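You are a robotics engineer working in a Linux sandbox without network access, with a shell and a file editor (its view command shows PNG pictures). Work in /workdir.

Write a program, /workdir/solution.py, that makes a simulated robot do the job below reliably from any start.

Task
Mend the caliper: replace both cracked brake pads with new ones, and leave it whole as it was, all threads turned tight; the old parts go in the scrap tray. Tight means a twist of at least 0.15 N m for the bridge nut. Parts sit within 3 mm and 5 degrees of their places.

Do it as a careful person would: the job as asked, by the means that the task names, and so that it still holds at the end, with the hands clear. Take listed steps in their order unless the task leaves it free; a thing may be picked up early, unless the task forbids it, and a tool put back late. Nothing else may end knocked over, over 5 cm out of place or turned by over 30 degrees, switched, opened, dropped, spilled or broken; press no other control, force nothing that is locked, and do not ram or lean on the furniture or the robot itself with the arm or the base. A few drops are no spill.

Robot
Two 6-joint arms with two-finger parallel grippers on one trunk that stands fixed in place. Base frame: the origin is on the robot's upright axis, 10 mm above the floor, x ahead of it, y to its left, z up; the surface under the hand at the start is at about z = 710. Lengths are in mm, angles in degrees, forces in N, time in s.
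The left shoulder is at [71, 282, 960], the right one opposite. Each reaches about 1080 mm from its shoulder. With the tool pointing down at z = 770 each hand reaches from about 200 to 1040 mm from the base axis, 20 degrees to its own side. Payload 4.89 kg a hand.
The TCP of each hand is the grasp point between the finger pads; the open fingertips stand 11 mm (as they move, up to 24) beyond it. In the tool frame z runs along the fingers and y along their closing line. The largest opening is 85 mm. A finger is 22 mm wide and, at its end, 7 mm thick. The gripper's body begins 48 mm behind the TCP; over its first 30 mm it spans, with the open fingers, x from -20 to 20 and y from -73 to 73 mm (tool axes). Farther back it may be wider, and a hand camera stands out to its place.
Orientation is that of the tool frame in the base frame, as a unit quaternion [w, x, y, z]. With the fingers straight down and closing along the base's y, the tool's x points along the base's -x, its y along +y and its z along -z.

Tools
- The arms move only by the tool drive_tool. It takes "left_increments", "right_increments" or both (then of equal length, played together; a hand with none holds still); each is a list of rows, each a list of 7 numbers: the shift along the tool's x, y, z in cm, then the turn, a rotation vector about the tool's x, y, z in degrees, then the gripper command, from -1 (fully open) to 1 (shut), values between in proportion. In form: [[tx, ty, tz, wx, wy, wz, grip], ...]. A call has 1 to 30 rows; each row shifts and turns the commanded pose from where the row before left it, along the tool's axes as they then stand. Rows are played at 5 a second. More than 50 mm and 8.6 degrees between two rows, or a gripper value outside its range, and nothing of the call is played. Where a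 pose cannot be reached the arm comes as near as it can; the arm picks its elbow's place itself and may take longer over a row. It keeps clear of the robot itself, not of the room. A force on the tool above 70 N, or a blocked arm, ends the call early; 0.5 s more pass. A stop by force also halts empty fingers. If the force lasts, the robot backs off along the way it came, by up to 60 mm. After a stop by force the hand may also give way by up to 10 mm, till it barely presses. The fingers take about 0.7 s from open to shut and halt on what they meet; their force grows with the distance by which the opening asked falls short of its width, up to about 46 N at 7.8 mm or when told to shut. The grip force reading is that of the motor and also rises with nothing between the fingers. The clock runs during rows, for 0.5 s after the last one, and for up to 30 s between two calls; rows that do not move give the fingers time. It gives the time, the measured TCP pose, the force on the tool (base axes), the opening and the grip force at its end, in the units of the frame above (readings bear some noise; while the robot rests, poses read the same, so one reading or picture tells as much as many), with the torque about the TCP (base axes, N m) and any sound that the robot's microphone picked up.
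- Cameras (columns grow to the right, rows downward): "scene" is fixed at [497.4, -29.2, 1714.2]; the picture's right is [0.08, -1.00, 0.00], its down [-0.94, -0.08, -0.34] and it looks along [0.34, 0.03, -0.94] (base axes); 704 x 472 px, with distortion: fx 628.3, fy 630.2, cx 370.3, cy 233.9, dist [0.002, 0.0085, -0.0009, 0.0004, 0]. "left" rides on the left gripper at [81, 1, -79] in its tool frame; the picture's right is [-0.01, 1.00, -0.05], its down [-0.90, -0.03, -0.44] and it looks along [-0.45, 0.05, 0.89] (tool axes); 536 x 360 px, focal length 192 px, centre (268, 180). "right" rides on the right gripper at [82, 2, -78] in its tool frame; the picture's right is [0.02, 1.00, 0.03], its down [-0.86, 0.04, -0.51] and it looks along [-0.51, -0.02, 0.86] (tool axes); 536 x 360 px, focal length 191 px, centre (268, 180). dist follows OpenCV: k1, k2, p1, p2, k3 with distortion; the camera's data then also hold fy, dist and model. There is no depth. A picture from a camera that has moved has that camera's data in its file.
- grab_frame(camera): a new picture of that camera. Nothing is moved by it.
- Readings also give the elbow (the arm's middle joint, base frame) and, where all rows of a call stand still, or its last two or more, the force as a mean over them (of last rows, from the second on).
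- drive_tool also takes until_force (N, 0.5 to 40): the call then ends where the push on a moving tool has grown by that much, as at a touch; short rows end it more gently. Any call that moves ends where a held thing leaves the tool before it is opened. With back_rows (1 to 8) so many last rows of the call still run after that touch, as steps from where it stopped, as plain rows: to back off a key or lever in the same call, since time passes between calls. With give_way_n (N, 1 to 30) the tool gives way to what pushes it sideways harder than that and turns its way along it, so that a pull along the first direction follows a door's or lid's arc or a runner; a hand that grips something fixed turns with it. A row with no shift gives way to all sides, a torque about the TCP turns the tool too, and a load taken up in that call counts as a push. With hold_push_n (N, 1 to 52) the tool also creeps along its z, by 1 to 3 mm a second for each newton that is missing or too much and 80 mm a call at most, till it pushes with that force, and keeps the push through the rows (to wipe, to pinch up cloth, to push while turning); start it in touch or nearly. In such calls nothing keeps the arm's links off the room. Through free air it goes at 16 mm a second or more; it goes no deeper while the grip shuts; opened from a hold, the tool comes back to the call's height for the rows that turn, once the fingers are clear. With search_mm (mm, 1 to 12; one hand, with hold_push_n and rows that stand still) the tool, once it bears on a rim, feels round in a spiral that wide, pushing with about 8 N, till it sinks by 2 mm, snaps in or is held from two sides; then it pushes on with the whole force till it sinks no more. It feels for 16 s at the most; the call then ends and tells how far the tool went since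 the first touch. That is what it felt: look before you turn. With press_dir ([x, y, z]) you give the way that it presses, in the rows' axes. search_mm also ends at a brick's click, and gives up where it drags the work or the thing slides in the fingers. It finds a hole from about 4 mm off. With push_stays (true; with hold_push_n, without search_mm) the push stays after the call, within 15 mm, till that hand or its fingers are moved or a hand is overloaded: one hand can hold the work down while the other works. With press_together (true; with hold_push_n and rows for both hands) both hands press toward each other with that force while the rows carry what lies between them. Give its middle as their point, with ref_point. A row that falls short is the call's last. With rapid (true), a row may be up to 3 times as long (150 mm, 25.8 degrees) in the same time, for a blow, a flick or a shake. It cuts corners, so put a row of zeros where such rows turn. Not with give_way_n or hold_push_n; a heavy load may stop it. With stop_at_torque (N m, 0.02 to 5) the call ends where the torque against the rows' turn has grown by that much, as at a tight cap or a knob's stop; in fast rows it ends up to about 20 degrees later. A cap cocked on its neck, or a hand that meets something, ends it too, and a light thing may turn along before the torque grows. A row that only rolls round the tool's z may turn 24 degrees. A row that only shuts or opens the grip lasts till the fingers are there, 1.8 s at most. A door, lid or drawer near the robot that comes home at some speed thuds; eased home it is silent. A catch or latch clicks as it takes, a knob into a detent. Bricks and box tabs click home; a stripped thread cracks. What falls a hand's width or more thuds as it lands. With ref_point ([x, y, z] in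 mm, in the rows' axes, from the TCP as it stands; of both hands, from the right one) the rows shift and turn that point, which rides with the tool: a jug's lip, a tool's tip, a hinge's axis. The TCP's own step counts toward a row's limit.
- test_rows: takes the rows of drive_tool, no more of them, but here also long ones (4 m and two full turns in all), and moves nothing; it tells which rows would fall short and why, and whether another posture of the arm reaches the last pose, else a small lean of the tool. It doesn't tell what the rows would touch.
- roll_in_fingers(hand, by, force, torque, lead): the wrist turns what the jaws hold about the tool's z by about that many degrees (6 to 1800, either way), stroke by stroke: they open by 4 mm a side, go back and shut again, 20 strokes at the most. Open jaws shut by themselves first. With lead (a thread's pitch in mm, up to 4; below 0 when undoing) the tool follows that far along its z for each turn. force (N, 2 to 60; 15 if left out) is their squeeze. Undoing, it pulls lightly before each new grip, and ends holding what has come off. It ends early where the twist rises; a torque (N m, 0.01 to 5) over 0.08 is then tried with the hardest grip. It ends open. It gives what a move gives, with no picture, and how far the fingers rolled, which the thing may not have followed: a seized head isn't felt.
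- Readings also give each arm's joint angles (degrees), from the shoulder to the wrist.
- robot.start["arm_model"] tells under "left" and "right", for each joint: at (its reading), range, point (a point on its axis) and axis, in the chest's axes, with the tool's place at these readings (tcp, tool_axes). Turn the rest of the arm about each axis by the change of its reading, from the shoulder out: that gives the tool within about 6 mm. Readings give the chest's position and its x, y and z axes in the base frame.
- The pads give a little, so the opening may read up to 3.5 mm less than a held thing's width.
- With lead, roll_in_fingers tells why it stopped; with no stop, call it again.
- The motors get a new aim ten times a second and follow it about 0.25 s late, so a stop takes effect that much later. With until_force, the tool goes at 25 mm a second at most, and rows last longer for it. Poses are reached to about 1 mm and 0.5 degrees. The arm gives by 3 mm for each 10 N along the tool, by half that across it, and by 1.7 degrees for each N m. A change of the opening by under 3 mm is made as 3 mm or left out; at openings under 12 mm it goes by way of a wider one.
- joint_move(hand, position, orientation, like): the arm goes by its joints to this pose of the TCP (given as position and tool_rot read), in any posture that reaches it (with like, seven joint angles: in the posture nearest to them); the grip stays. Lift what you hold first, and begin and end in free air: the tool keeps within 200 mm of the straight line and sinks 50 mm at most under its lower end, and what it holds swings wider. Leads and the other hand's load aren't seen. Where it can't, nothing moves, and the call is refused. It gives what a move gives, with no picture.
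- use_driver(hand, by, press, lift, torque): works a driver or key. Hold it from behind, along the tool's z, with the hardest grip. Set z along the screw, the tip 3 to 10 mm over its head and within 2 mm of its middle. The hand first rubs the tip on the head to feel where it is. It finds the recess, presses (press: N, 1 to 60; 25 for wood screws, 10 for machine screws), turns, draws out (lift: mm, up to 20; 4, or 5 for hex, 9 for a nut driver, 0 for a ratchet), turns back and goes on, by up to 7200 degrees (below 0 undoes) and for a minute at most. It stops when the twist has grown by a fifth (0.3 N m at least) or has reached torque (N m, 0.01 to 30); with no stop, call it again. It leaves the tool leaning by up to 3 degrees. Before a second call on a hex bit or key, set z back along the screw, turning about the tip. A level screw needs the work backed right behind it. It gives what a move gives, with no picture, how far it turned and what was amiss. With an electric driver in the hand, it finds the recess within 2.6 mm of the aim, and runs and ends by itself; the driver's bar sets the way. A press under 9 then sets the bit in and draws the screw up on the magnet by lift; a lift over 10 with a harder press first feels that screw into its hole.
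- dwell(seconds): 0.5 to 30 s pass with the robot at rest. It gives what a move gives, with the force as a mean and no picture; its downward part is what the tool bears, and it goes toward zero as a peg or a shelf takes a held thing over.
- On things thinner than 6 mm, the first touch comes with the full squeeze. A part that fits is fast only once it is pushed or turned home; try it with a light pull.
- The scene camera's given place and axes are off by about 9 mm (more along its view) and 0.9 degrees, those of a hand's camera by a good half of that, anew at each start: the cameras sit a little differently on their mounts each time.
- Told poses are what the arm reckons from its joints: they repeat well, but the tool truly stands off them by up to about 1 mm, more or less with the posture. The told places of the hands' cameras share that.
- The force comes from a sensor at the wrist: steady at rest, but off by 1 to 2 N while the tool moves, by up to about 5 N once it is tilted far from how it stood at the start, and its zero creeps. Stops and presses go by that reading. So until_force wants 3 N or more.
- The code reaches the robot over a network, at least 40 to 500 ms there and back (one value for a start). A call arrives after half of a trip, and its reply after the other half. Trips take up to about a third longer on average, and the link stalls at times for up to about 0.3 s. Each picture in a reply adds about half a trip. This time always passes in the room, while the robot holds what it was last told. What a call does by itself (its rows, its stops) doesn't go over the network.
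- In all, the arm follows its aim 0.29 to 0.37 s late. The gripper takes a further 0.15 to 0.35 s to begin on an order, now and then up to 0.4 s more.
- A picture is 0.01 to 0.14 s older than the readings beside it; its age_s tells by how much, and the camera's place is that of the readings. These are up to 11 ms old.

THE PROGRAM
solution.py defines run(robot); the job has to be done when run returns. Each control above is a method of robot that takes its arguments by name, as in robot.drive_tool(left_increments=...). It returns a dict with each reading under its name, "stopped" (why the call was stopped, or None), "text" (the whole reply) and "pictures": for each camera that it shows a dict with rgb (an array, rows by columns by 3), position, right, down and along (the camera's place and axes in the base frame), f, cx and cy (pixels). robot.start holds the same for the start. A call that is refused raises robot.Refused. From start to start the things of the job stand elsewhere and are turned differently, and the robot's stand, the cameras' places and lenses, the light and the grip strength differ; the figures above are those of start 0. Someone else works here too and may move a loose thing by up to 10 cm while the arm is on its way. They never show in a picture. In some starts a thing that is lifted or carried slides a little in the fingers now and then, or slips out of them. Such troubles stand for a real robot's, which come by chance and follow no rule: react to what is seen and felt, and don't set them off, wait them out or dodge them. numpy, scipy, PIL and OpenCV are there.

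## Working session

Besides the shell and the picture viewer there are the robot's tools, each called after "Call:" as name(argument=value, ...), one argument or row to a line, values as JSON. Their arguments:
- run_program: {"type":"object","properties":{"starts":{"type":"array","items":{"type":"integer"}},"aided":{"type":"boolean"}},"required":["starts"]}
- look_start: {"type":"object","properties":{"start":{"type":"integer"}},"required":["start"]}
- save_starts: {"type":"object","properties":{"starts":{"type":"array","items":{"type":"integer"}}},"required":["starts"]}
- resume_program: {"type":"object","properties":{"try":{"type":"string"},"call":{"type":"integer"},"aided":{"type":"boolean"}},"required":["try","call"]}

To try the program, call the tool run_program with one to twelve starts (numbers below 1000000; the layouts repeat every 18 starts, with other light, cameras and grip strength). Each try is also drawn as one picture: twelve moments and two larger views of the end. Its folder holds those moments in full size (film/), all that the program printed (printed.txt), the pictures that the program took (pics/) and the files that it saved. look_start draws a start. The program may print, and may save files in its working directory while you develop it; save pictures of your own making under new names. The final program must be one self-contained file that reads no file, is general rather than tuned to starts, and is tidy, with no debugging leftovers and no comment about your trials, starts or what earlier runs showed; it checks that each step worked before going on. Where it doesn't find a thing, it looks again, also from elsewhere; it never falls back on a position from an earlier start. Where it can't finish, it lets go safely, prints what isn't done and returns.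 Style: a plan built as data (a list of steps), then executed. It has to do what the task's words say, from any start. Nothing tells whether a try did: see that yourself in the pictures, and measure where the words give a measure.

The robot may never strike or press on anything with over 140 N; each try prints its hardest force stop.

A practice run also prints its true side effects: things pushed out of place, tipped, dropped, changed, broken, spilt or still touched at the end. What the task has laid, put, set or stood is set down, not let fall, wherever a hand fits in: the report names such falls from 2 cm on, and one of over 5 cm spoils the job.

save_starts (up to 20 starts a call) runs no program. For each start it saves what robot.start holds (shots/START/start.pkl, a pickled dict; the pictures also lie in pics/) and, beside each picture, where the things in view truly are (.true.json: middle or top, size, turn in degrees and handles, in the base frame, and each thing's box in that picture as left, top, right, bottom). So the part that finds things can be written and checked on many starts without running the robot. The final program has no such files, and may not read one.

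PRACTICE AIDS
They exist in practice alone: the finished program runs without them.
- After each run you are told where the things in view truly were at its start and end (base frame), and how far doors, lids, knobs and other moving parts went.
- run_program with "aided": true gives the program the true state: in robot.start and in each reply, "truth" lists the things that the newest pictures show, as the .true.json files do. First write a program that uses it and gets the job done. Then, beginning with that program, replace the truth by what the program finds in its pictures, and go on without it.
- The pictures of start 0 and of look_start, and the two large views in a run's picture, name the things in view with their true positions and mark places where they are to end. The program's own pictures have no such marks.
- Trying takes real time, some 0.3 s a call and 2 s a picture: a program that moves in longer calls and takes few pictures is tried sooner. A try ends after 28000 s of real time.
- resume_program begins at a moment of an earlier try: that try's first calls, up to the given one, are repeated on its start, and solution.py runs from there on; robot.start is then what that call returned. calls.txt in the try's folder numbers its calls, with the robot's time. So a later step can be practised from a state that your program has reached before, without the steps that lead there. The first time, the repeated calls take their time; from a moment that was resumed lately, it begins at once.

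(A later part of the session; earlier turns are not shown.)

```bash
        """Plays steps given in mm and degrees; returns whether all of them were played."""
        for first in range(0, len(steps), 30):
            batch = np.array(steps[first:first + 30], float)
            rows = [[*(step[:3] / 10), *step[3:], 1 - 2 * self.opening / self.FULL_OPENING] for step in batch]
            self.reply = self.robot.drive_tool(**{f"{self.name}_increments": np.array(rows).tolist()}, **options)
            self.pose = functools.reduce(nudged, batch, self.pose)
            if self.reply["stopped"] or length(self.read("position") - self.pose[:3, 3]) > 12:
                self.pose = self.measured_pose()
                return False
        return True

    def move(self, *poses):
        """Goes through free air from pose to pose, easing in and out."""
        steps, here = [], self.pose
        for pose in poses:
            start = self.posture(here)
            way = self.posture(pose) - start
            rows = max(length(way[:3]) / 40, (length(way[3:6]) + abs(way[6])) / 8)
            count = int(np.ceil(rows + min(4 / 3, 4 * rows) + 1e-6))
            speeds = np.array([min(k + 1, count - k, 3) for k in range(count)])
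            for share in np.cumsum(speeds) / speeds.sum():
                posture = start + share * way
                there = frame(posture[:3], posture[3:6]) @ upright(0, 0, 0, posture[6]) @ DOWN
                steps.append(between(here, there))
                here = there
        if not self.drive(steps + [np.zeros(6)] * 2):
            raise Trouble(f"the {self.name} arm was stopped: {self.reply['stopped']}")

    def feel(self, shift, force, pace=2.0):
        """Shifts the tool until it meets that force, which it then eases; returns how far it got."""
        start, unloaded = self.pose, self.read("ft_force")
        way = np.asarray(shift) / length(shift)
        count = int(np.ceil(length(shift) / pace))
        if self.drive([np.r_[start[:3, :3].T @ shift / count, 0, 0, 0]] * count, until_force=force):
            ahead = length(shift)
        else:
            self.drive([np.zeros(6)] * 2)
            ahead = (self.read("position") - start[:3, 3]) @ way
        load = max(0, (unloaded - self.read("ft_force")) @ way)
        if load > 1.5:
            ahead = (self.read("position") - start[:3, 3]) @ way
            self.drive([np.r_[start[:3, :3].T @ way * -self.GIVE * (load - 1), 0, 0, 0]])
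        self.pose = frame(ahead * way) @ start
        return ahead

    def grip(self, opening):
        self.opening = max(0.0, opening)
        self.drive([np.zeros(6)] * 3)
        return self.read("width")


E
cat > src/50_bench.py <<'E'
# --------------------------------------------------------------------------------------
# What is on the bench, and where
# --------------------------------------------------------------------------------------


@dataclass(frozen=True)
class Kind:
    """How a kind of thing looks and, for a part, how it is gripped: always across its y axis."""

    shape: Shape
    symmetry: int  # the turn after which it looks the same
    material: str  # the material whose colour tells it from other things
    colour: object
    contact: tuple = None  # the point between the fingertips
    depth: float = 0  # how far the fingers reach below that point
    width: float = 0
    play: float = 0  # how much wider the jaws open
    squeeze: float = 85  # how much narrower they are asked to shut
    leans: tuple = (0,)  # how the tool may lean about the closing line
    entry: float = 0  # the lift that frees it from its seat


KINDS = {
    "caliper": Kind(CALIPER, 180, "housing", View.is_red),
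    "rack": Kind(RACK, 180, "wood", View.is_plain),
    "tray": Kind(TRAY, 180, "tray", View.is_plain),
    "nut": Kind(NUT, 60, "nut", View.is_plain, (0, 0, 7), 4.5, 13, 7.5, entry=14),
    "bridge": Kind(BRIDGE, 180, "bridge", View.is_red, (0, 0, 22), 6.5, 14, 11, leans=(0, -15, 15), entry=27),
    "spring": Kind(SPRING, 180, "spring", View.is_plain, (27, 0, 7.5), 4, 42, 11, 6, entry=28),
    "old pad": Kind(PAD, 360, "backplate", View.is_plain, (0, 0, 67), 9.5, 5.2, 13,
                    leans=(0, -10, 10, -20, 20), entry=56),
    "new pad": Kind(PAD, 360, "backplate", View.is_blue, (0, 0, 67), 9.5, 5.2, 13,
                    leans=(0, -10, 10, -20, 20), entry=56),
}

# Each part's seat in the caliper's axes: x, y, z and yaw.
SEATS = {
    "right nut": (STUD_X, 0, 84.1, 30), "left nut": (-STUD_X, 0, 84.1, 30),
    "bridge": (0, 0, 71.6, 0), "spring": (0, 0, 70.3, 0),
    "far old pad": (0, 26.3, 17.8, 0), "near old pad": (0, -26.3, 17.8, 180),
    "far new pad": (0, 26.3, 17.8, 0), "near new pad": (0, -26.3, 17.8, 180),
}


class Thing:
    def __init__(self, name):
        self.name = name
        self.kind = next(kind for ending, kind in KINDS.items() if name.endswith(ending))
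        self.body = None
        self.support = None  # the thing that it rests in, if it is not on the bench top

    @property
    def width(self):
        return self.kind.width * self.body.size[1]

    def grasps(self):
        """Tool poses in the part's own axes."""
        for turn, lean in itertools.product(symmetries(min(180, self.kind.symmetry)), self.kind.leans):
            overlap = (self.kind.depth - 11 * abs(np.sin(np.radians(lean)))) / np.cos(np.radians(lean))
            yield (turn @ frame(self.kind.contact * self.body.size) @ DOWN @ frame(turn=(0, lean, 0))
                   @ frame((overlap - tip_reach(self.width)) * UP))


class Bench:
    MIDDLE, HALF_SPANS, CELL = (740, 0, 715), (400, 760), 4
    GOOD_MATCH = 0.62
    UNKNOWN_HEIGHT = 120  # taken for things that are no part of the job

    def __init__(self):
        self.things = {name: Thing(name) for name in ("caliper", "rack", "tray", *SEATS)}
        self.caliper, self.rack, self.tray = (self.things[name] for name in ("caliper", "rack", "tray"))
        self.height = self.grid = self.room = self.clutter = None

    def seat(self, part, lift=0):
        *place, yaw = SEATS[part.name]
        return self.caliper.body.pose @ upright(*(place + lift * UP) * self.caliper.body.size, yaw)

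    def around(self, thing, body=None):
        """The other known bodies near a thing."""
        middle = (body or thing.body).middle
        return [other.body for other in self.things.values()
                if other is not thing and other.body and length(other.body.middle - middle) < 230]

    def update(self, thing, body):
        """Notes a thing's new place; what rests in it goes along."""
        for part in self.things.values():
            if part.support is thing:
                part.body = part.body.at(body.pose @ inverse(thing.body.pose) @ part.body.pose)
        thing.body = body

    def match(self, thing, guesses, views, freedom, **options):
        """Fits each guess in turn and notes the best fit, if the pictures bear it out."""
        best = None
        for guess in guesses:
            others = self.around(thing, guess)
            fit = Fit(guess, views, freedom, others, **options)
            mixes = np.random.default_rng(0).dirichlet(np.full(len(guess.shape.points), 0.1), 300)
            shown = np.concatenate([thing.kind.colour(view, view.colours_of(
                thing.kind.material, mixes @ fit.body.points, [fit.body, *others])) for view in views])
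            if shown.sum() > 0.4 * len(shown) and (best is None or fit.score > best.score):
                best = fit
                if best.score > 0.9:
                    break
        found = best is not None and best.score > self.GOOD_MATCH
        if found:
            self.update(thing, best.body)
        return found

    def track(self, thing, views):
        """Finds a thing again close to where it was."""
        turns = (0, -20, 20) if thing.kind.symmetry == 60 else (0,)
        guesses = [thing.body.at(thing.body.pose @ upright(0, 0, 0, turn)) for turn in turns]
        tip = 1.5 if thing.support and thing.kind.shape is PAD else 0
        freedom = (3, 3, 1, tip, tip, 15 if len(turns) > 1 else 3)
        return any(self.match(thing, guesses, views, freedom, reaches=reaches) for reaches in (Fit.NEAR, Fit.FAR))

    def search(self, thing, views, freedom=(8, 8, 0.5, 0, 0, 15)):
        """Looks for a thing all over the bench top."""
        size = (thing.body or self.caliper.body).size
        body = Body(thing.kind.shape, np.eye(4), size).resting_on(self.height)
        grid = level_grid((*self.MIDDLE[:2], body.middle[2]), self.HALF_SPANS, 2 if thing.name in SEATS else 4)
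        yes, no = coverage(views, View.is_thing, grid)
        guesses = [guess.at(frame(guess.middle) @ turn @ frame(-guess.middle) @ guess.pose)
                   for guess in footprint_matches(body, grid, (yes > 0) & (no == 0), 6)
                   if all(length(guess.middle - other.middle) > 12 for other in self.around(thing, guess))
                   for turn in (symmetries(180) if thing.kind.symmetry == 360 else [np.eye(4)])]
        found = self.match(thing, guesses, views, freedom, reaches=Fit.FAR)
        if found:
            thing.support = None
        return found

    def chart(self, views):
        """Maps the bench top: how much room each spot has, and where unknown things stand."""
        self.height = self.caliper.body.pose[2, 3]
        self.grid = level_grid((*self.MIDDLE[:2], self.height), self.HALF_SPANS, self.CELL)
        patches = ndimage.label(ndimage.binary_opening(coverage(views, View.is_thing, self.grid)[1], iterations=2))[0]
        bare = patches == np.bincount(patches.ravel(), minlength=2)[1:].argmax() + 1
        for thing in (self.caliper, self.rack, self.tray):
            if thing.body:
                cells = (thing.body.points - self.grid[0, 0])[:, 1::-1] / self.CELL
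                bare |= ndimage.binary_dilation(filled_hull(cells, bare.shape), iterations=2)
        bare = ndimage.binary_closing(bare, iterations=3)
        self.room = ndimage.distance_transform_edt(bare) * self.CELL
        unknown = ndimage.binary_erosion(filled_hull(np.argwhere(bare)[:, ::-1], bare.shape), iterations=8) & ~bare
        rims = self.grid[unknown & ndimage.binary_dilation(bare)][::2]
        self.clutter = np.vstack([rims + z * UP for z in range(0, self.UNKNOWN_HEIGHT + 1, 20)])

    def clearance(self, body, part):
        """Distance from a body to the nearest thing other than the part."""
        near = self.clutter[length(self.clutter - body.middle) < 260]
        gaps = [body.distance(near).min() - 15] if len(near) else [np.inf]
        for other in self.around(part, body.resting_on(self.height - 60)):
            gaps += [body.distance(other.wire).min(), other.distance(body.points).min()]
        return min(gaps)

    def parking_places(self, part):
        """Poses on the bare bench top for a part, with their costs."""
        places = []
        spots = self.grid[::6, ::6][self.room[::6, ::6] > 40]
        away = length(spots - self.caliper.body.middle)
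        for spot in spots[(away > 130) & (away < 420)]:
            for turn in range(0, min(180, part.kind.symmetry), 60 if part.kind.symmetry == 60 else 45):
                body = part.body.at(upright(*spot, yaw_of(part.body.pose) + turn))
                cells = ((body.points - self.grid[0, 0])[:, :2] / self.CELL).T
                gap = min(ndimage.map_coordinates(self.room, cells, order=1).min() - 10, self.clearance(body, part))
                if gap > 20:
                    cost = length(spot - self.caliper.body.middle) / 10 + spot[0] / 30 - min(gap, 55)
                    places.append((cost, body.pose))
        places.sort(key=lambda place: place[0])
        return [(cost, pose @ turn) for cost, pose in places for turn in symmetries(min(180, part.kind.symmetry))]


E
cat > src/60_job.py <<'E'
# --------------------------------------------------------------------------------------
# The skills that the plan is made of
# --------------------------------------------------------------------------------------


class Job:
    HEADROOM = 128  # above the bench top, for whatever travels
    PITCH, THREAD_LENGTH = 1.25, 6.6
    TIGHT, TIGHT_AIM = 0.2, 0.3
    TRAY_LEAN = 42

    def __init__(self, robot):
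        self.hands = [Hand(robot, "left", 1), Hand(robot, "right", -1)]
        self.hand = self.hands[0]
        self.bench = Bench()
        self.held = self.grasp = None

    # Moving about

    def use(self, hand):
        """Makes this the working hand and takes the other out of its way."""
        for other in self.hands:
            if other is not hand and length(between(other.pose, other.rest)) > 10:
                self.hand = other
                self.travel(other.rest)
        self.hand = hand

    def aloft(self, tool, part=None, grasp=None):
        """The tool's pose, raised until it and the part in it clear all that is on the bench."""
        lowest = Body(gripper_shape(20, True), tool).points[:, 2].min()
        if part:
            lowest = min(lowest, part.body.at(tool @ inverse(grasp)).points[:, 2].min())
        return raised(tool, max(0, (self.bench.height or Bench.MIDDLE[2] + 25) + self.HEADROOM - lowest))

    def travel(self, tool):
        self.hand.move(*[self.aloft(end, self.held, self.grasp) for end in (self.hand.pose, tool)], tool)

    def look_at(self, point, tool, distance=0):
        """Takes the camera over a point, with the tool turned as given but leaning out if need be."""
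        hand = self.hand
        outward = np.cross(point - hand.base, UP)
        for lean in range(0, 50, 3):
            pose = frame(turn=lean * outward / length(outward)) @ tool
            sight = hand.camera[:3, 3] + max(distance, 130) * np.array([-0.15, 0, 1])
            pose[:3, 3] += point - apply(pose, sight)
            pose = self.aloft(raised(pose, max(0, point[2] + 45 - pose[2, 3])))
            if hand.stretch(pose) < hand.MAX_STRETCH - 4:
                break
        excess = hand.roll(pose) - np.clip(hand.roll(pose), -hand.MAX_ROLL, hand.MAX_ROLL)
        self.travel(pose @ upright(0, 0, 0, excess))
        return hand.look()

    # Finding things

    def overview(self, hand, x=690, height=1030):
        self.use(hand)
        hand.opening = hand.FULL_OPENING
        pictures = []
        for y in (420, 120):
            self.travel(frame((x, hand.side * y, height)) @ DOWN)
            pictures.append(hand.picture())
        return pictures

    def spot_caliper(self, views):
        """The caliper's rough place, from the red patch of its housing."""
        body = Body(HOUSING, frame(Bench.MIDDLE))
        grid = level_grid(body.middle, Bench.HALF_SPANS, Bench.CELL)
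        yes, no = coverage(views, View.is_red, grid)
        for guess in footprint_matches(body, grid, yes / np.maximum(yes + no, 1), 3):
            guess.pose = upright(*guess.pose[:3, 3], wrapped(yaw_of(guess.pose) + 90, 180) - 90)
            fit = Fit(guess, [view.red_patch(guess) for view in views], (15, 15, 8, 0, 0, 10, 0.03),
                      reaches=(12, 8, 5, 3), mount=(4, 4, 4, 1, 1, 1))
            if fit.score > 0.3:
                return Body(CALIPER, fit.body.pose, fit.body.size)
        return None

    def assemble(self, caliper):
        """Notes the caliper's place, with its old parts in their seats."""
        self.bench.caliper.body = caliper
        for part in self.bench.things.values():
            if part.name in SEATS and part.kind is not KINDS["new pad"]:
                part.body = Body(part.kind.shape, self.bench.seat(part), caliper.size)
                part.support = self.bench.caliper

    def calibrate(self):
        """Finds how the working hand's camera sits, and the caliper's place, from views all round it."""
        hand, bench = self.hand, self.bench
        pictures = []
        for yaw, lean, distance in ((-90, 0, 160), (0, -12, 210), (0, 22, 160), (90, 0, 160), (150, 0, 160)):
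            turn = upright(0, 0, 0, yaw_of(bench.caliper.body.pose) + 90 - hand.side * yaw)
            self.look_at(bench.caliper.body.world(70 * UP), turn @ DOWN @ frame(turn=(0, lean, 0)), distance)
            pictures.append(hand.last_picture)
        for shape, reaches in ((HOUSING, (25, 15, 8, 4)), (CALIPER, Fit.NEAR), (CALIPER, Fit.NEAR)):
            views = [hand.view_of(picture) for picture in pictures]
            body = Body(shape, bench.caliper.body.pose, bench.caliper.body.size)
            fit = Fit(body, [view.red_patch(body) if shape is HOUSING else view for view in views],
                      (9, 9, 9, 0, 0, 3, 0.03), bench.around(bench.caliper), reaches, (4, 4, 4, 1, 1, 1))
            hand.mount_error, hand.camera = hand.mount_error @ fit.mount, hand.camera @ fit.mount
            self.assemble(Body(CALIPER, fit.body.pose, fit.body.size))
        if fit.score < 0.75:
            raise Trouble("the caliper is not seen clearly")

        fingers = Fit(Body(OPEN_FINGERS, np.eye(4)), [View(picture, hand.camera, [], None) for picture in pictures],
                      (1, 1, 1))
        if fingers.score > 0.8:
            x, y, z = fingers.body.pose[:3, 3]
            hand.mount_error = hand.mount_error @ inverse(hand.camera) @ raised(hand.camera, -z)
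            hand.camera = frame((-x, -y, -z)) @ hand.camera
            self.assemble(fit.body.at(raised(fit.body.pose, z)))

        views, caliper = [hand.view_of(picture) for picture in pictures], bench.caliper.body
        points = caliper.world(box(range(-180, 181, 12), range(-150, 151, 12), [0]))
        hand.palette = [np.median(chroma(np.vstack([view.colours_of(material, points, [caliper]) for view in views])), 0)
                        for material in ("plate", "background")]
        bench.height = caliper.pose[2, 3]
        return views

    def survey(self):
        bench, high, close = self.bench, [], []
        for hand in self.hands[::-1]:
            pictures = []
            for x, height in ((690, 1030), (600, 1100), (760, 1060)):
                pictures += self.overview(hand, x, height)
                caliper = bench.caliper.body if high else self.spot_caliper([*map(hand.view_of, pictures)])
                if caliper:
                    break
            else:
                raise Trouble("the caliper is not found")
            self.assemble(caliper)
            close += self.calibrate()
            high += map(hand.view_of, pictures)
        for thing, sizes in ((bench.rack, ()), (bench.tray, (0.05, 0.05, 0.05))):
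            if not bench.search(thing, high, (8, 8, 0.5, 0, 0, 10, *sizes)):
                raise Trouble(f"the {thing.name} is not found")
        for name, x in (("far new pad", -56), ("near new pad", 56)):
            pad, size = bench.things[name], bench.rack.body.size
            slot = bench.rack.body.pose @ frame((x, 0, RACK_FLOOR) * size)
            guesses = [Body(PAD, slot @ turn @ frame((0, 5.8, 0) * size), size) for turn in symmetries(180)]
            pad.support = bench.rack
            if not (bench.match(pad, guesses, high, (2, 2, 1, 2, 1, 2)) or bench.search(pad, high)):
                raise Trouble("a new pad is not found")
        bench.chart(high + close)

    def find(self, thing, view):
        """Finds a thing in this view or, failing that, in further ones."""
        bench = self.bench
        if thing.support and not bench.track(thing.support, [view]):
            self.find(thing.support, view)
        if bench.track(thing, [view]) or bench.search(thing, [view]):
            return
        self.hand.opening = Hand.FULL_OPENING
        for yaw in (0, 70, -70):
            view = self.look_at(thing.body.middle, upright(0, 0, 0, yaw) @ DOWN, 260)
            if bench.track(thing, [view]) or bench.search(thing, [view]):
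                return
        for hand in self.hands:
            if bench.search(thing, [*map(hand.view_of, self.overview(hand))]):
                return
        raise Trouble(f"the {thing.name} is not found")

    # Choosing how to grip

    def effort(self, hand, part, pose, grasp):
        """How awkward it is to hold a part at this pose in this way; inf if it cannot be done."""
        tool = pose @ grasp
        above = self.aloft(tool, part, grasp)
        if not (hand.reaches(tool) and hand.reaches(above)):
            return np.inf
        gap = self.bench.clearance(Body(gripper_shape(round(part.width + part.kind.play), True), tool), part)
        if gap < -3:
            return np.inf
        return (max(0, hand.stretch(above) - 770) / 3 + abs(hand.roll(tool)) / 40 + (180 - tilt_of(tool)) / 2
                + max(0, 12 - gap))

    def best_goal(self, hand, part, grasp, goals):
        """The cheapest of the goals (cost, pose), which come sorted, for a part held in this way."""
        best = np.inf, None
        for cost, pose in goals:
            if cost >= best[0]:
                break
            best = min(best, (cost + self.effort(hand, part, pose, grasp), pose), key=lambda goal: goal[0])
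        return best

    def best_grip(self, part, pose, goals):
        """The hand and grasp that take a part from this pose to one of the goals, if there are any."""
        ways = []
        for hand, grasp in itertools.product(self.hands, part.grasps()):
            cost = self.effort(hand, part, pose, grasp) + 3 * (hand is not self.hand)
            if cost < np.inf:
                ways.append((cost + self.best_goal(hand, part, grasp, goals)[0], hand, grasp))
        cost, *grip = min(ways, key=lambda way: way[0], default=[np.inf])
        return grip if cost < np.inf else None

    # Taking and putting

    def take(self, part, goals):
        """Shuts a hand on the part so that it can go to one of the goals."""
        for _ in range(4):
            grip = self.best_grip(part, part.body.pose, goals)
            if not grip:
                raise Trouble(f"the {part.name} is out of reach")
            hand, grasp = grip
            self.use(hand)
            hand.opening = part.width + part.kind.play
            expected = part.body.pose
            first = self.look_at(part.body.middle, expected @ grasp)
            self.find(part, first)
            change = between(expected, part.body.pose)
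            if length(change[:3]) > 10 or length(change[3:]) > 35 or hand is not self.hand:
                continue
            self.travel(raised(part.body.pose @ grasp, 32))
            second = hand.look()
            if self.bench.track(part, [second]) and self.bench.track(part, [first, second]):
                break
        else:
            raise Trouble(f"the {part.name} does not keep still")
        hand.move(raised(part.body.pose @ grasp, 22))
        if hand.feel(-22 * UP, 5) < 20.5:
            raise Trouble(f"the fingers meet something beside the {part.name}")
        if abs(hand.grip(part.width - part.kind.squeeze) - part.width) > 2.5:
            raise Trouble(f"the fingers have not caught the {part.name}")
        self.held, self.grasp = part, grasp

    def holding(self):
        """Whether the part is still in the hand; its place is noted as the hand's."""
        if self.held:
            self.held.body = self.held.body.at(self.hand.pose @ inverse(self.grasp))
            if self.hand.read("width") < self.held.width - 3.5:
                self.held = None
        return self.held is not None

    def lift(self, part):
        height = part.kind.entry + 5 if part.support is self.bench.caliper else 24
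        got = self.hand.feel(height * UP, 30, 4)
        if not self.holding():
            raise Trouble(f"the {part.name} slipped from the fingers")
        if got < height - 3:
            self.hand.feel(-(got + 1) * UP, 5)
            self.let_go()
            raise Trouble(f"the {part.name} is stuck")
        part.support = None

    def check_grasp(self, view):
        """Measures how the part sits in the fingers."""
        part, tool = self.held, self.hand.pose
        if not self.holding():
            raise Trouble(f"the {part.name} slipped from the fingers")
        pivot = tool @ frame((tip_reach(part.width) - part.kind.depth) * UP)
        slides = [frame((x, 0, z), (0, turn, 0)) for turn in (0, -8, 8, -16, 16) for x in (0, -5, 5) for z in (0, 4)]
        guesses = [part.body.at(pivot @ slide @ inverse(pivot) @ part.body.pose) for slide in slides]
        if (self.bench.match(part, guesses[:1], [view], (0.5, 0.5, 1, 0.5, 1.5, 1), pivot=pivot)
                or self.bench.match(part, guesses, [view], (4, 0.7, 4, 1, 6, 1.5), pivot=pivot)):
            self.grasp = inverse(part.body.pose) @ tool

    def let_go(self):
        part = self.held
        self.holding()
        self.hand.grip(part.width + part.kind.play)
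        self.held = None

    def set_down(self, part, goal, support, entry, shifts=((0, 0),)):
        """Lowers the held part onto a pose on its support until it rests there."""
        hand, bench = self.hand, self.bench
        anchor = support.body.pose if support else np.eye(4)
        self.travel(raised(goal, entry + 12) @ self.grasp)
        for x, y in shifts:
            view = hand.look()
            self.check_grasp(view)
            if support and not bench.track(support, [view]):
                bench.search(support, [view])
                raise Trouble(f"the {support.name} is not where it was")
            pose = support.body.pose @ inverse(anchor) @ goal if support else goal
            hand.move(raised(pose, entry + 4) @ self.grasp @ frame((x, y, 0)))
            short = entry + 4 - hand.feel(-(entry + 10) * UP, 4)
            if not self.holding():
                raise Trouble(f"the {part.name} slipped from the fingers")
            if short < 2.5:
                part.support = support
                return
            hand.feel((entry + 8 - short) * UP, 30, 4)
        raise Trouble(f"the {part.name} does not go down into its place")

    def release(self, part):
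        """Lets go of the part, backs off and sees where it lies."""
        self.let_go()
        self.hand.move(raised(self.hand.pose, 35))
        part.body = part.body.at(upright(*part.body.pose[:3, 3], yaw_of(part.body.pose)))
        self.find(part, self.hand.look())

    def fetch(self, part, goals):
        """Picks the part up, by way of the bench if it has to change hands; returns the goal to go for."""
        if self.holding() and self.best_goal(self.hand, part, self.grasp, goals)[1] is None:
            self.park(part, self.bench.parking_places(part))
        if not self.holding():
            if not self.best_grip(part, part.body.pose, goals):
                halfway = ([place] for place in self.bench.parking_places(part)
                           if self.best_grip(part, place[1], goals) and self.best_grip(part, part.body.pose, [place]))
                for places in itertools.islice(halfway, 1):
                    self.park(part, places)
            self.take(part, goals)
            if part.kind.shape is NUT and part.support is self.bench.caliper:
                self.unscrew(part)
            self.lift(part)
        goal = self.best_goal(self.hand, part, self.grasp, goals)[1]
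        if goal is None:
            raise Trouble(f"no place for the {part.name} is within reach")
        return goal

    def park(self, part, places):
        self.set_down(part, self.fetch(part, places), None, 10)
        self.release(part)

    # Threads

    def regrip(self, nut, direction):
        """Opens, winds the wrist to the start of a stroke in that direction and shuts on the flats again."""
        hand = self.hand
        self.let_go()
        back = -direction * 60 * ((hand.MAX_ROLL + direction * hand.roll(hand.pose)) // 60)
        floor = self.bench.seat(nut)[2, 3]
        rise = max(nut.body.pose[2, 3] + 2, floor + 5.2) + tip_reach(nut.width) - hand.pose[2, 3]
        count = int(abs(back) // 24) + 1
        hand.drive([(0, 0, -rise, 0, 0, 0)] + [(0, 0, 0, 0, 0, -back / count)] * count + [np.zeros(6)] * 2)
        unloaded = hand.read("ft_force")[2], hand.read("moment")[2]
        if abs(hand.grip(0) - nut.width) > 2.5:
            raise Trouble(f"the fingers have lost the {nut.name}")
        nut.body = nut.body.at(nut.body.pose @ upright(0, 0, 0, back))
        self.held, self.grasp = nut, inverse(nut.body.pose) @ hand.pose
        return unloaded

    def turn(self, nut, angle, pace=23.5, **options):
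        """Turns the held nut (anticlockwise from above is positive), following its thread."""
        count = int(abs(angle) // pace) + 1
        step = np.array([0, 0, self.PITCH * nut.body.size[2] / 360, 0, 0, 1]) * -angle / count
        start = self.hand.pose
        finished = self.hand.drive([step] * count, **options)
        if not finished:
            share = (self.hand.roll(self.hand.pose) - self.hand.roll(start)) / angle
            self.hand.pose = nudged(start, step * count * share)
        self.holding()
        return finished

    def unscrew(self, nut):
        hand = self.hand
        for _ in range(11):
            force, _ = self.regrip(nut, 1)
            self.turn(nut, hand.MAX_ROLL - 1 - hand.roll(hand.pose))
            hand.drive([(0, 0, -2, 0, 0, 0)] + [np.zeros(6)] * 3)
            if force - hand.read("ft_force")[2] < 2 and self.holding():
                return
            hand.drive([(0, 0, 2, 0, 0, 0)])
        self.let_go()
        raise Trouble(f"the {nut.name} does not come off its thread")

    def snug(self, nut):
        """Turns the nut on in short steps; returns the highest twist that it withstood."""
        hand, peak = self.hand, 0
        _, moment = self.regrip(nut, -1)
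        width = hand.read("width")
        for _ in range(8):
            self.turn(nut, -10)
            peak = max(peak, hand.read("moment")[2] - moment)
            if peak > self.TIGHT_AIM or hand.read("width") > width + 0.9:
                break
        return peak

    # The plan's steps

    def set_aside(self, part):
        self.park(part, self.bench.parking_places(part))

    def scrap(self, pad):
        """Stands a pad aslant in a free half of the tray and lowers it flat on the opening finger."""
        bench = self.bench
        self.use(min(self.hands, key=lambda hand: length(bench.tray.body.middle - hand.base)) if not self.holding() else self.hand)
        tray = bench.tray.body
        taken = [tray.local(part.body.middle)[0] for part in bench.things.values() if part.support is bench.tray]
        goals = []
        for half, turn in itertools.product(SIGNS, symmetries(180)):
            if all(half * x < 0 for x in taken):
                pose = tray.pose @ frame((half * 45 * tray.size[0], 0, 0), (0, 0, 90)) @ turn
                body = pad.body.at(pose @ frame((0, 45, 0), (self.TRAY_LEAN, 0, 0)))
                goals.append((0, body.resting_on(tray.pose[2, 3] + TRAY_FLOOR).pose))
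        self.set_down(pad, self.fetch(pad, goals), bench.tray, 32)
        hand, self.held = self.hand, None
        for opening in range(15, 86, 10):
            hand.grip(opening)
        hand.move(hand.pose @ frame(-25 * UP))
        flat = pad.body.pose @ frame((0, -14.2, 2) * pad.body.size, (90 - self.TRAY_LEAN, 0, 0)) @ frame((0, 14.2, -2) * pad.body.size)
        pad.body = pad.body.at(flat)
        view = self.look_at(tray.middle, DOWN, 200)
        bench.track(bench.tray, [view])
        if not bench.match(pad, [pad.body], [view], (8, 1, 8, 3, 8, 1), reaches=Fit.FAR):
            raise Trouble(f"the {pad.name} is not seen in the tray")

    def misfit(self, part, lift=0):
        """How far a part is from its seat, in mm and in degrees."""
        errors = [between(self.bench.seat(part, lift) @ turn, part.body.pose) for turn in symmetries(part.kind.symmetry)]
        error = min(errors, key=length)
        return length(error[:3]), length(error[3:])

    def fit(self, part):
        nut = part.kind.shape is NUT
        lift = self.THREAD_LENGTH if nut else 0
        goals = [(0, self.bench.seat(part, lift) @ turn) for turn in symmetries(part.kind.symmetry)]
        shifts = [(0, 0), (0, 0), (1, 0), (-1, 0), (0, 1), (0, -1), (2, 0), (-2, 0)]
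        self.set_down(part, self.fetch(part, goals), self.bench.caliper, part.kind.entry - lift, shifts)
        self.release(part)
        distance, angle = self.misfit(part, lift)
        if distance > 2.5 or (angle > 4 and not nut):
            raise Trouble(f"the {part.name} does not sit in its place")

    def tighten(self, nut):
        self.take(nut, [(0, nut.body.pose)])
        hand, floor = self.hand, self.bench.seat(nut)[2, 3]
        for _ in range(14):
            self.regrip(nut, -1)
            hand.drive([(0, 0, 1, 0, 0, 0)])
            self.grasp = self.grasp @ frame(UP)
            pace = 23.5 if nut.body.pose[2, 3] > floor + 2.8 else 10
            free = self.turn(nut, 1 - hand.MAX_ROLL - hand.roll(hand.pose), pace, stop_at_torque=0.15)
            if not free and self.snug(nut) > self.TIGHT:
                break
        else:
            self.let_go()
            raise Trouble(f"the {nut.name} does not get tight")
        self.release(nut)
        if self.misfit(nut)[0] > 2:
            raise Trouble(f"the {nut.name} is not down on the bridge")

    def withdraw(self):
        self.use(self.hands[0])
        self.travel(self.hand.rest)

    def back_off(self):
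        """Gets the working hand up and clear after a mishap."""
        if not self.holding():
            self.hand.grip(min(max(self.hand.opening, self.hand.read("width") + 8), Hand.FULL_OPENING))
        self.hand.move(self.aloft(self.hand.pose, self.held, self.grasp))


E
cat > src/70_plan.py <<'E'
# --------------------------------------------------------------------------------------
# The plan
# --------------------------------------------------------------------------------------

ATTEMPTS = 4
PLAN = [
    ("find the caliper, the new pads and the tray", Job.survey, None),
    ("take off the left nut", Job.set_aside, "left nut"),
    ("take off the right nut", Job.set_aside, "right nut"),
    ("take off the bridge", Job.set_aside, "bridge"),
    ("take off the spring", Job.set_aside, "spring"),
    ("scrap the near cracked pad", Job.scrap, "near old pad"),
    ("scrap the far cracked pad", Job.scrap, "far old pad"),
    ("fit the far new pad", Job.fit, "far new pad"),
    ("fit the near new pad", Job.fit, "near new pad"),
    ("fit the spring", Job.fit, "spring"),
    ("fit the bridge", Job.fit, "bridge"),
    ("put on the left nut", Job.fit, "left nut"),
    ("tighten the left nut", Job.tighten, "left nut"),
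    ("put on the right nut", Job.fit, "right nut"),
    ("tighten the right nut", Job.tighten, "right nut"),
    ("take the hands clear", Job.withdraw, None),
]


def attempt(action, *arguments):
    """Runs an action; returns whether it went through."""
    try:
        action(*arguments)
    except Trouble as trouble:
        print(f"  {trouble}")
        return False
    return True


def execute(job, step):
    title, skill, name = step
    print(title)
    for _ in range(ATTEMPTS):
        if attempt(skill, job, *([job.bench.things[name]] if name else [])):
            return True
        attempt(job.back_off)
    return False


def run(robot):
    job = Job(robot)
    for number, step in enumerate(PLAN):
        if not execute(job, step):
            if job.holding():
                attempt(job.set_aside, job.held)
            attempt(job.withdraw)
            print("Not done: " + "; ".join(title for title, _, _ in PLAN[number:-1]))
            return
    print("The caliper is mended.")
E
python - <<'E'
s=open('/workdir/src/40_hand.py').read()
s=s.replace('''        return self.robot.grab_frame(camera=self.name)["pictures"][self.name]
''','''        self.last_picture = self.robot.grab_frame(camera=self.name)["pictures"][self.name]
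        return self.last_picture
''').replace("        self.mount_error = np.eye(4)\n","        self.last_picture = None\n        self.mount_error = np.eye(4)\n")
open('/workdir/src/40_hand.py','w').write(s)
E
cat > dev/debug.py <<'E'


# ---- development wrapper (not part of the final program) ----
import pickle, time, sys, traceback
np.set_printoptions(suppress=True, precision=2, linewidth=220)
class _R:
    def __init__(s, r): s.r=r; s.start=r.start; s.Refused=r.Refused; s.n=_N0; s.truth=None; s.clock=r.start.get('clock',0)
    def drive_tool(s, **k):
        s.n+=1; r=s.r.drive_tool(**k); h='left' if 'left_increments' in k else 'right'; rows=np.array(k[h+'_increments']); s.clock=r['clock']
        _L(f"  #{s.n} t{r['clock']:.0f} {h[0]} n{len(rows)} d{(rows[:,:3].sum(0)*10).round(1)} wz{rows[:,5].sum():.0f} g{(1-rows[-1,6])*42.5:.0f}", {a:b for a,b in k.items() if 'incr' not in a} or '', 'p',r[h+'_position'],'F',r[h+'_ft_force'],'Mz',r[h+'_moment'][2],'w',r[h+'_width'],r[h+'_finger_force'], (r['stopped'] or '')[:130], *[f'{a}={r[a]}' for a in r if 'sound' in a or 'hear' in a])
        return r
    def grab_frame(s, **k):
        s.n+=1; r=s.r.grab_frame(**k); s.truth=r.get('truth'); s.pic=s.n; return r
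    def __getattr__(s, a):
        def f(**k): s.n+=1; r=getattr(s.r,a)(**k); _L('  #',s.n,a,r.get('stopped')); return r
        return f
_log=open('log.txt','w')
def _L(*a): print(*a,file=_log,flush=True)
_TN={'nut':'bridge nut','bridge':'caliper bridge','spring':'pad spring','old pad':'cracked brake pad','new pad':'new brake pad','caliper':'brake caliper','tray':'scrap tray','rack':'pad rack'}
def _err(th):
    if not _r.truth or th.body is None: return ''
    n=[v for k,v in _TN.items() if th.name.endswith(k)][0]; T=[t for t in _r.truth if t['name']==n and 'centre' in t]
    if not T: return 'unseen'
    t=min(T,key=lambda t:length(th.body.middle-t['centre'])); e=th.body.middle-t['centre']
    return f"err {e.round(1)} yaw {wrapped(yaw_of(th.body.pose)-t['yaw']-30*('nut' in n),th.kind.symmetry):.1f} tilt {tilt_of(th.body.pose):.1f}/{t['tilt']}"+(' BAD' if length(e)>4 else '')
_scores=[]; _fi=Fit.__init__
def _fit(s,*a,**k): _fi(s,*a,**k); _scores.append(round(float(s.score),2))
Fit.__init__=_fit
_m=Bench.match; _k=[0]
def _B(b): return None if b is None else ([n for n in ('CALIPER','NUT','BRIDGE','SPRING','PAD','RACK','TRAY') if globals()[n] is b.shape][0],b.pose,b.size)
def _match(s,th,guesses,views,freedom,**k):
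    guesses=list(guesses); _scores.clear(); _k[0]+=1; t=time.process_time()
    rec=dict(name=th.name,guesses=[_B(g) for g in guesses],views=[v.id for v in views],freedom=freedom,k=k,things={n:_B(x.body) for n,x in s.things.items()},truth=_r.truth)
    ok=_m(s,th,guesses,views,freedom,**k); rec.update(ok=ok,result=_B(th.body),caller=sys._getframe(1).f_code.co_name); pickle.dump(rec,open(f'm{_k[0]}.pkl','wb'))
    _L(f"  m{_k[0]} {'HELD ' if 'pivot' in k else ''}{th.name} v{rec['views']} {'ok' if ok else 'NO'} {_scores[:8]}",between(guesses[0].pose,th.body.pose).round(1) if ok else '',_err(th),f'{time.process_time()-t:.1f}s'); return ok
Bench.match=_match
_vo=Hand.view_of; _ids={}; _pi=Hand.picture
def _pic(s): p=_pi(s); p['id']=_r.n; return p
def _view(s,p):
    v=_vo(s,p); v.id=p['id']; pickle.dump(dict(picture={k:p[k] for k in('rgb','f','cx','cy')},pose=v.pose,tool=v.screens[0].pose,w=float(s.read('width')),palette=v.palette),open(f'v{v.id}.pkl','wb')); return v
Hand.view_of=_view; Hand.picture=_pic
_cal=Job.calibrate
def _c(s):
    _scores.clear()
    try: return _cal(s)
    finally: _L('  cal',s.hand.name,_scores,twist(s.hand.mount_error),s.bench.caliper.body.size[0],_err(s.bench.caliper))
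Job.calibrate=_c
def _state(job):
    b=job.bench
    return dict(hands=[{k:v for k,v in h.__dict__.items() if k not in('robot','last_picture')} for h in job.hands],hand=job.hands.index(job.hand),job={k:v for k,v in job.__dict__.items() if k not in('hands','hand','bench','held')},
      bench={k:v for k,v in b.__dict__.items() if k not in('things','caliper','rack','tray')},things={n:(_B(t.body),t.support and t.support.name) for n,t in b.things.items()})
def _restore(job,S):
    for h,d in zip(job.hands,S['hands']): h.__dict__.update(d)
    job.hand=job.hands[S['hand']]; job.__dict__.update(S['job']); job.bench.__dict__.update(S['bench'])
    for n,(b,sup) in S['things'].items(): t=job.bench.things[n]; t.body=b and Body(globals()[b[0]],b[1],b[2]); t.support=sup and job.bench.things[sup]
_ex=execute; _print=print
def print(*a,**k):
    if 'file' in k: return _print(*a,**k)
    _print('>>',*a,f'[#{_r.n} t{_r.clock:.0f}]',file=_log,flush=True)
    if a[0] not in [p[0] for p in PLAN]: _print(f'{_cur[0]}#{_r.n} t{_r.clock:.0f}',a[0].strip()[:150])
_cur=[0]
def execute(job,step):
    i=_cur[0]=PLAN.index(step)
    if _RESUME:
        if i<_RESUME[1]: return True
        if i==_RESUME[1] and not _ids: _ids[0]=1; _restore(job,pickle.loads(__import__('zlib').decompress(__import__('base64').b64decode(_RESUME[0]))))
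    if i>=_STOP: return True
    pickle.dump(dict(_state(job),call=_r.n),open(f'state{i}.pkl','wb'))
    return _ex(job,step)
_run=run
def run(robot):
    global _r
    _r=_R(robot)
    try: _run(_r)
    except Exception: _L(traceback.format_exc()); _print(traceback.format_exc()[-500:])
E
cat > dev/build.py <<'E'
import sys,glob,pickle,zlib,base64
# build.py final | dbg [stop=N] [resume=runs/xxx:step]
s=''.join(open(f).read() for f in sorted(glob.glob('/workdir/src/*.py')))
if sys.argv[1]!='final':
    o=dict(a.split('=') for a in sys.argv[2:]); R=None; n0=0
    if 'resume' in o:
        d,i=o['resume'].split(':'); raw=open(f'/workdir/runs/{d}/state{i}.pkl','rb').read(); n0=pickle.loads(raw)['call']; print('resume',d,'call',n0); R=(base64.b64encode(zlib.compress(raw)).decode(),int(i))
    s+=f"\n_STOP={o.get('stop',99)}\n_N0={n0}\n_RESUME={R!r}\n"+open('/workdir/dev/debug.py').read()
    if 'extra' in o: s+=open(o['extra']).read()
open('/workdir/solution.py','w').write(s); compile(s,'s','exec')
E
python dev/build.py dbg stop=2 && python -c "
import os; os.chdir('/tmp'); exec(open('/workdir/solution.py').read())"
```

```text
(no output)
```

Call:
run_program(
  starts=[28,29],
  aided=true,
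)

```text
start 28: the program ran to its end; ended at 66 s after 32 calls; force stops 0; side effects: none; picture: runs/015_start28/film.png
truly, at the start (base frame, mm): new brake pad middle [707.0, 383.0, 767.0], turned -54.0 degrees; new brake pad middle [644.0, 469.0, 767.0], turned -54.0 degrees; pad spring middle [784.0, 177.0, 798.0], turned -97.0 degrees; caliper bridge middle [784.0, 177.0, 807.0], turned -97.0 degrees; bridge nut middle [791.0, 241.0, 810.0], turned -97.0 degrees; bridge nut middle [776.0, 113.0, 810.0], turned -97.0 degrees; cracked brake pad middle [803.0, 175.0, 778.0], turned -97.0 degrees; cracked brake pad middle [764.0, 180.0, 778.0], turned 83.0 degrees; scrap tray top [799.0, -186.0, 730.0], turned -95.0 degrees; pad rack middle [676.0, 426.0, 737.0], turned -54.0 degrees; socket wrench middle [826.0, -5.0, 787.0], turned -66.0 degrees; scrap tray middle [799.0, -186.0, 744.0], turned -95.0 degrees; brake caliper middle [784.0, 177.0, 772.0], turned -97.0 degrees
truly, at the end (base frame, mm): new brake pad middle [707.0, 383.0, 767.0], turned -54.0 degrees; new brake pad middle [644.0, 469.0, 767.0], turned -54.0 degrees; pad spring middle [784.0, 177.0, 798.0], turned -97.0 degrees; caliper bridge middle [784.0, 177.0, 807.0], turned -97.0 degrees; bridge nut middle [791.0, 241.0, 810.0], turned -97.0 degrees; bridge nut middle [776.0, 113.0, 810.0], turned -97.0 degrees; cracked brake pad middle [803.0, 175.0, 778.0], turned -97.0 degrees; cracked brake pad middle [764.0, 180.0, 778.0], turned 83.0 degrees; scrap tray top [799.0, -186.0, 730.0], turned -95.0 degrees; brake caliper middle [784.0, 177.0, 772.0], turned -97.0 degrees; socket wrench middle [826.0, -5.0, 787.0], turned -66.0 degrees; wrench stand middle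 [826.0, -5.0, 738.0], turned -66.0 degrees; leaflet middle [984.0, 328.0, 852.0], turned -85.0 degrees; pad rack middle [676.0, 426.0, 737.0], turned -54.0 degrees; scrap tray middle [799.0, -186.0, 744.0], turned -95.0 degrees
~~~~^^^^^^^^^^^^^^
  File "solution.py", line 750, in chart
    patches = ndimage.label(ndimage.binary_opening(coverage(views, View.is_thing, self.grid)[1], iterations=2))[0]
                                                   ~~~~~~~~^^^^^^^^^^^^^^^^^^^^^^^^^^^^^^^^^
  File "solution.py", line 459, in coverage
    shown = colour(view, view.colours(pixels))
  File "solution.py", line 305, in is_thing
    grey, top = self.palette
    ^^^^^^^^^
TypeError: cannot unpack non-iterable NoneType object

start 29: the program ran to its end; ended at 67 s after 32 calls; force stops 0; side effects: none; picture: runs/015_start29/film.png
truly, at the start (base frame, mm): new brake pad middle [841.0, 312.0, 766.0], turned -33.0 degrees; new brake pad middle [753.0, 370.0, 766.0], turned -33.0 degrees; pad spring middle [801.0, 23.0, 797.0], turned -79.0 degrees; caliper bridge middle [801.0, 23.0, 806.0], turned -79.0 degrees; bridge nut middle [788.0, 86.0, 809.0], turned -79.0 degrees; bridge nut middle [814.0, -39.0, 809.0], turned -79.0 degrees; cracked brake pad middle [820.0, 27.0, 777.0], turned -79.0 degrees; cracked brake pad middle [782.0, 20.0, 777.0], turned 101.0 degrees; scrap tray top [757.0, -306.0, 729.0], turned -104.0 degrees; scrap tray middle [757.0, -306.0, 743.0], turned -104.0 degrees; socket wrench middle [893.0, -168.0, 786.0], turned -53.0 degrees; pad rack middle [797.0, 341.0, 737.0], turned -33.0 degrees; brake caliper middle [801.0, 23.0, 772.0], turned -79.0 degrees
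truly, at the end (base frame, mm): new brake pad middle [841.0, 312.0, 766.0], turned -33.0 degrees; new brake pad middle [753.0, 370.0, 766.0], turned -33.0 degrees; pad spring middle [801.0, 23.0, 797.0], turned -79.0 degrees; caliper bridge middle [801.0, 23.0, 806.0], turned -79.0 degrees; bridge nut middle [788.0, 86.0, 809.0], turned -79.0 degrees; bridge nut middle [814.0, -39.0, 809.0], turned -79.0 degrees; cracked brake pad middle [820.0, 27.0, 777.0], turned -79.0 degrees; cracked brake pad middle [782.0, 20.0, 777.0], turned 101.0 degrees; scrap tray top [757.0, -306.0, 729.0], turned -104.0 degrees; brake caliper middle [801.0, 23.0, 772.0], turned -79.0 degrees; socket wrench middle [893.0, -168.0, 786.0], turned -53.0 degrees; wrench stand middle [893.0, -168.0, 737.0], turned -53.0 degrees; leaflet middle [1055.0, 47.0, 865.0], turned -85.0 degrees; scrap tray middle [757.0, -306.0, 743.0], turned -104.0 degrees; pad rack middle [797.0, 341.0, 737.0], turned -33.0 degrees
~~~~^^^^^^^^^^^^^^
  File "solution.py", line 750, in chart
    patches = ndimage.label(ndimage.binary_opening(coverage(views, View.is_thing, self.grid)[1], iterations=2))[0]
                                                   ~~~~~~~~^^^^^^^^^^^^^^^^^^^^^^^^^^^^^^^^^
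  File "solution.py", line 459, in coverage
    shown = colour(view, view.colours(pixels))
  File "solution.py", line 305, in is_thing
    grey, top = self.palette
    ^^^^^^^^^
TypeError: cannot unpack non-iterable NoneType object
```

```bash
cd /workdir && sed -i 's/^        return views$/        return [hand.view_of(picture) for picture in pictures]/' src/60_job.py && grep -hv '^  #' runs/015_*/log.txt | grep -E '^  (cal|m[0-9])'; python dev/build.py dbg
```

```text
  cal right [0.66, 0.92, 0.92, 0.97] [ 4.08 -6.32  7.96 -0.23  0.03 -0.3 ] 0.9405769342437115 err [0.1 0.4 2.2] yaw 0.2 tilt 0.0/0
  cal left [0.81, 0.96, 0.96, 0.97] [-2.97  5.18  3.54 -0.63 -0.08  0.21] 0.9421430372003141 err [-0.2  0.7  1.5] yaw -0.1 tilt 0.0/0
  m1 rack v[5, 7, 20, 22] ok [0.88, 0.64, 0.56, 0.37, 0.55, 0.54] [ 1.6 -1.8 -0.5  0.   0.  -0.1] err [0.5 0.3 1.3] yaw -0.1 tilt 0.0/0 0.7s
  m2 tray v[5, 7, 20, 22] ok [0.77, 0.6, 0.34, 0.45, 0.3, 0.32] [-1.5 -4.   0.1  0.   0.   0.7] err [ 4.8  0.  -0.7] yaw -0.3 tilt 0.0/0 BAD 1.1s
  m3 far new pad v[5, 7, 20, 22] ok [0.44, 0.93] [ -0.8 -10.7  -0.2  -0.2   1.  179.7] err [ 0.4 -0.5  0.8] yaw -0.3 tilt 0.6/0 0.1s
  m4 near new pad v[5, 7, 20, 22] ok [0.41, 0.93] [ -0.4 -11.   -0.4   0.1   1.2 179.9] err [ 1.4 -0.5  0.7] yaw -0.2 tilt 0.8/0 0.1s
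  cal right [0.85, 0.96, 0.97, 0.98] [-3.74 -5.74  3.08  0.39 -0.13 -0.19] 0.9374520688966557 err [-0.3  0.  -0. ] yaw 0.3 tilt 0.0/0
  cal left [0.87, 0.94, 0.94, 0.96] [-3.58  3.48 -0.86  0.29 -0.25  0.58] 0.9329096067675442 err [0.  0.2 1. ] yaw 0.1 tilt 0.0/0
  m1 rack v[5, 7, 20, 22] ok [0.49, 0.49, 0.52, 0.46, 0.78, 0.44] [-150.4  296.2    1.1    0.     0.   -42.8] err [ -53.4 -329.1    2.6] yaw -45.8 tilt 0.0/0 BAD 0.7s
  m2 tray v[5, 7, 20, 22] ok [0.66, 0.39, 0.33, 0.33, 0.53, 0.26] [ 7.3 -2.2  0.7  0.   0.  -1.6] err [ -7.7 -26.3   0.6] yaw -89.6 tilt 0.0/0 BAD 1.0s
  m3 far new pad v[5, 7, 20, 22] NO [0.32, 0.38]   0.1s
  m4 far new pad v[5, 7, 20, 22] ok [0.56, 0.66, 0.61, 0.78, 0.48, 0.54, 0.4, 0.55] [-107.8    8.3    0.5    0.     0.   177.6] err [ 0.7 -0.3 -3.5] yaw 0.6 tilt 0.0/0 0.9s
  m5 near new pad v[5, 7, 20, 22] NO [0.37, 0.33]   0.1s
  m6 near new pad v[5, 7, 20, 22] ok [0.56, 0.66, 0.57, 0.75, 0.48, 0.54, 0.4, 0.55] [ -2.2   1.    0.4   0.    0.  179.4] err [ 0.9  0.7 -3.6] yaw 2.4 tilt 0.0/0 0.9s
```

Call:
run_program(
  starts=[28],
  aided=true,
)

```text
start 28: the program ran to its end; ended at 627 s after 263 calls; force stops 0; side effects: none; picture: runs/016_start28/film.png
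truly, at the start (base frame, mm): new brake pad middle [707.0, 383.0, 767.0], turned -54.0 degrees; new brake pad middle [644.0, 469.0, 767.0], turned -54.0 degrees; pad spring middle [784.0, 177.0, 798.0], turned -97.0 degrees; caliper bridge middle [784.0, 177.0, 807.0], turned -97.0 degrees; bridge nut middle [791.0, 241.0, 810.0], turned -97.0 degrees; bridge nut middle [776.0, 113.0, 810.0], turned -97.0 degrees; cracked brake pad middle [803.0, 175.0, 778.0], turned -97.0 degrees; cracked brake pad middle [764.0, 180.0, 778.0], turned 83.0 degrees; scrap tray top [799.0, -186.0, 730.0], turned -95.0 degrees; pad rack middle [676.0, 426.0, 737.0], turned -54.0 degrees; socket wrench middle [826.0, -5.0, 787.0], turned -66.0 degrees; scrap tray middle [799.0, -186.0, 744.0], turned -95.0 degrees; brake caliper middle [784.0, 177.0, 772.0], turned -97.0 degrees
truly, at the end (base frame, mm): new brake pad middle [707.0, 383.0, 767.0], turned -54.0 degrees; new brake pad middle [644.0, 469.0, 767.0], turned -54.0 degrees; pad spring middle [784.0, 178.0, 798.0], turned -97.0 degrees; caliper bridge middle [784.0, 178.0, 807.0], turned -97.0 degrees; bridge nut middle [629.0, 296.0, 731.0], turned 23.0 degrees; bridge nut middle [701.0, 8.0, 731.0], turned 23.0 degrees; cracked brake pad middle [802.0, 175.0, 778.0], turned -97.0 degrees; cracked brake pad middle [766.0, 180.0, 778.0], turned 83.0 degrees; scrap tray top [799.0, -186.0, 730.0], turned -95.0 degrees; pad rack middle [676.0, 426.0, 737.0], turned -54.0 degrees
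2#109 t244 the caliper is not found
2#129 t295 the caliper is not found
3#208 t480 the caliper is not found
3#228 t534 the caliper is not found
3#240 t571 the fingers have not caught the bridge
3#259 t617 the caliper is not found
3#263 t627 Not done: take off the bridge; take off the spring; scrap the near cracked pad; scrap the far cracked pad; fit the far new pad; fit the near new pad;
```

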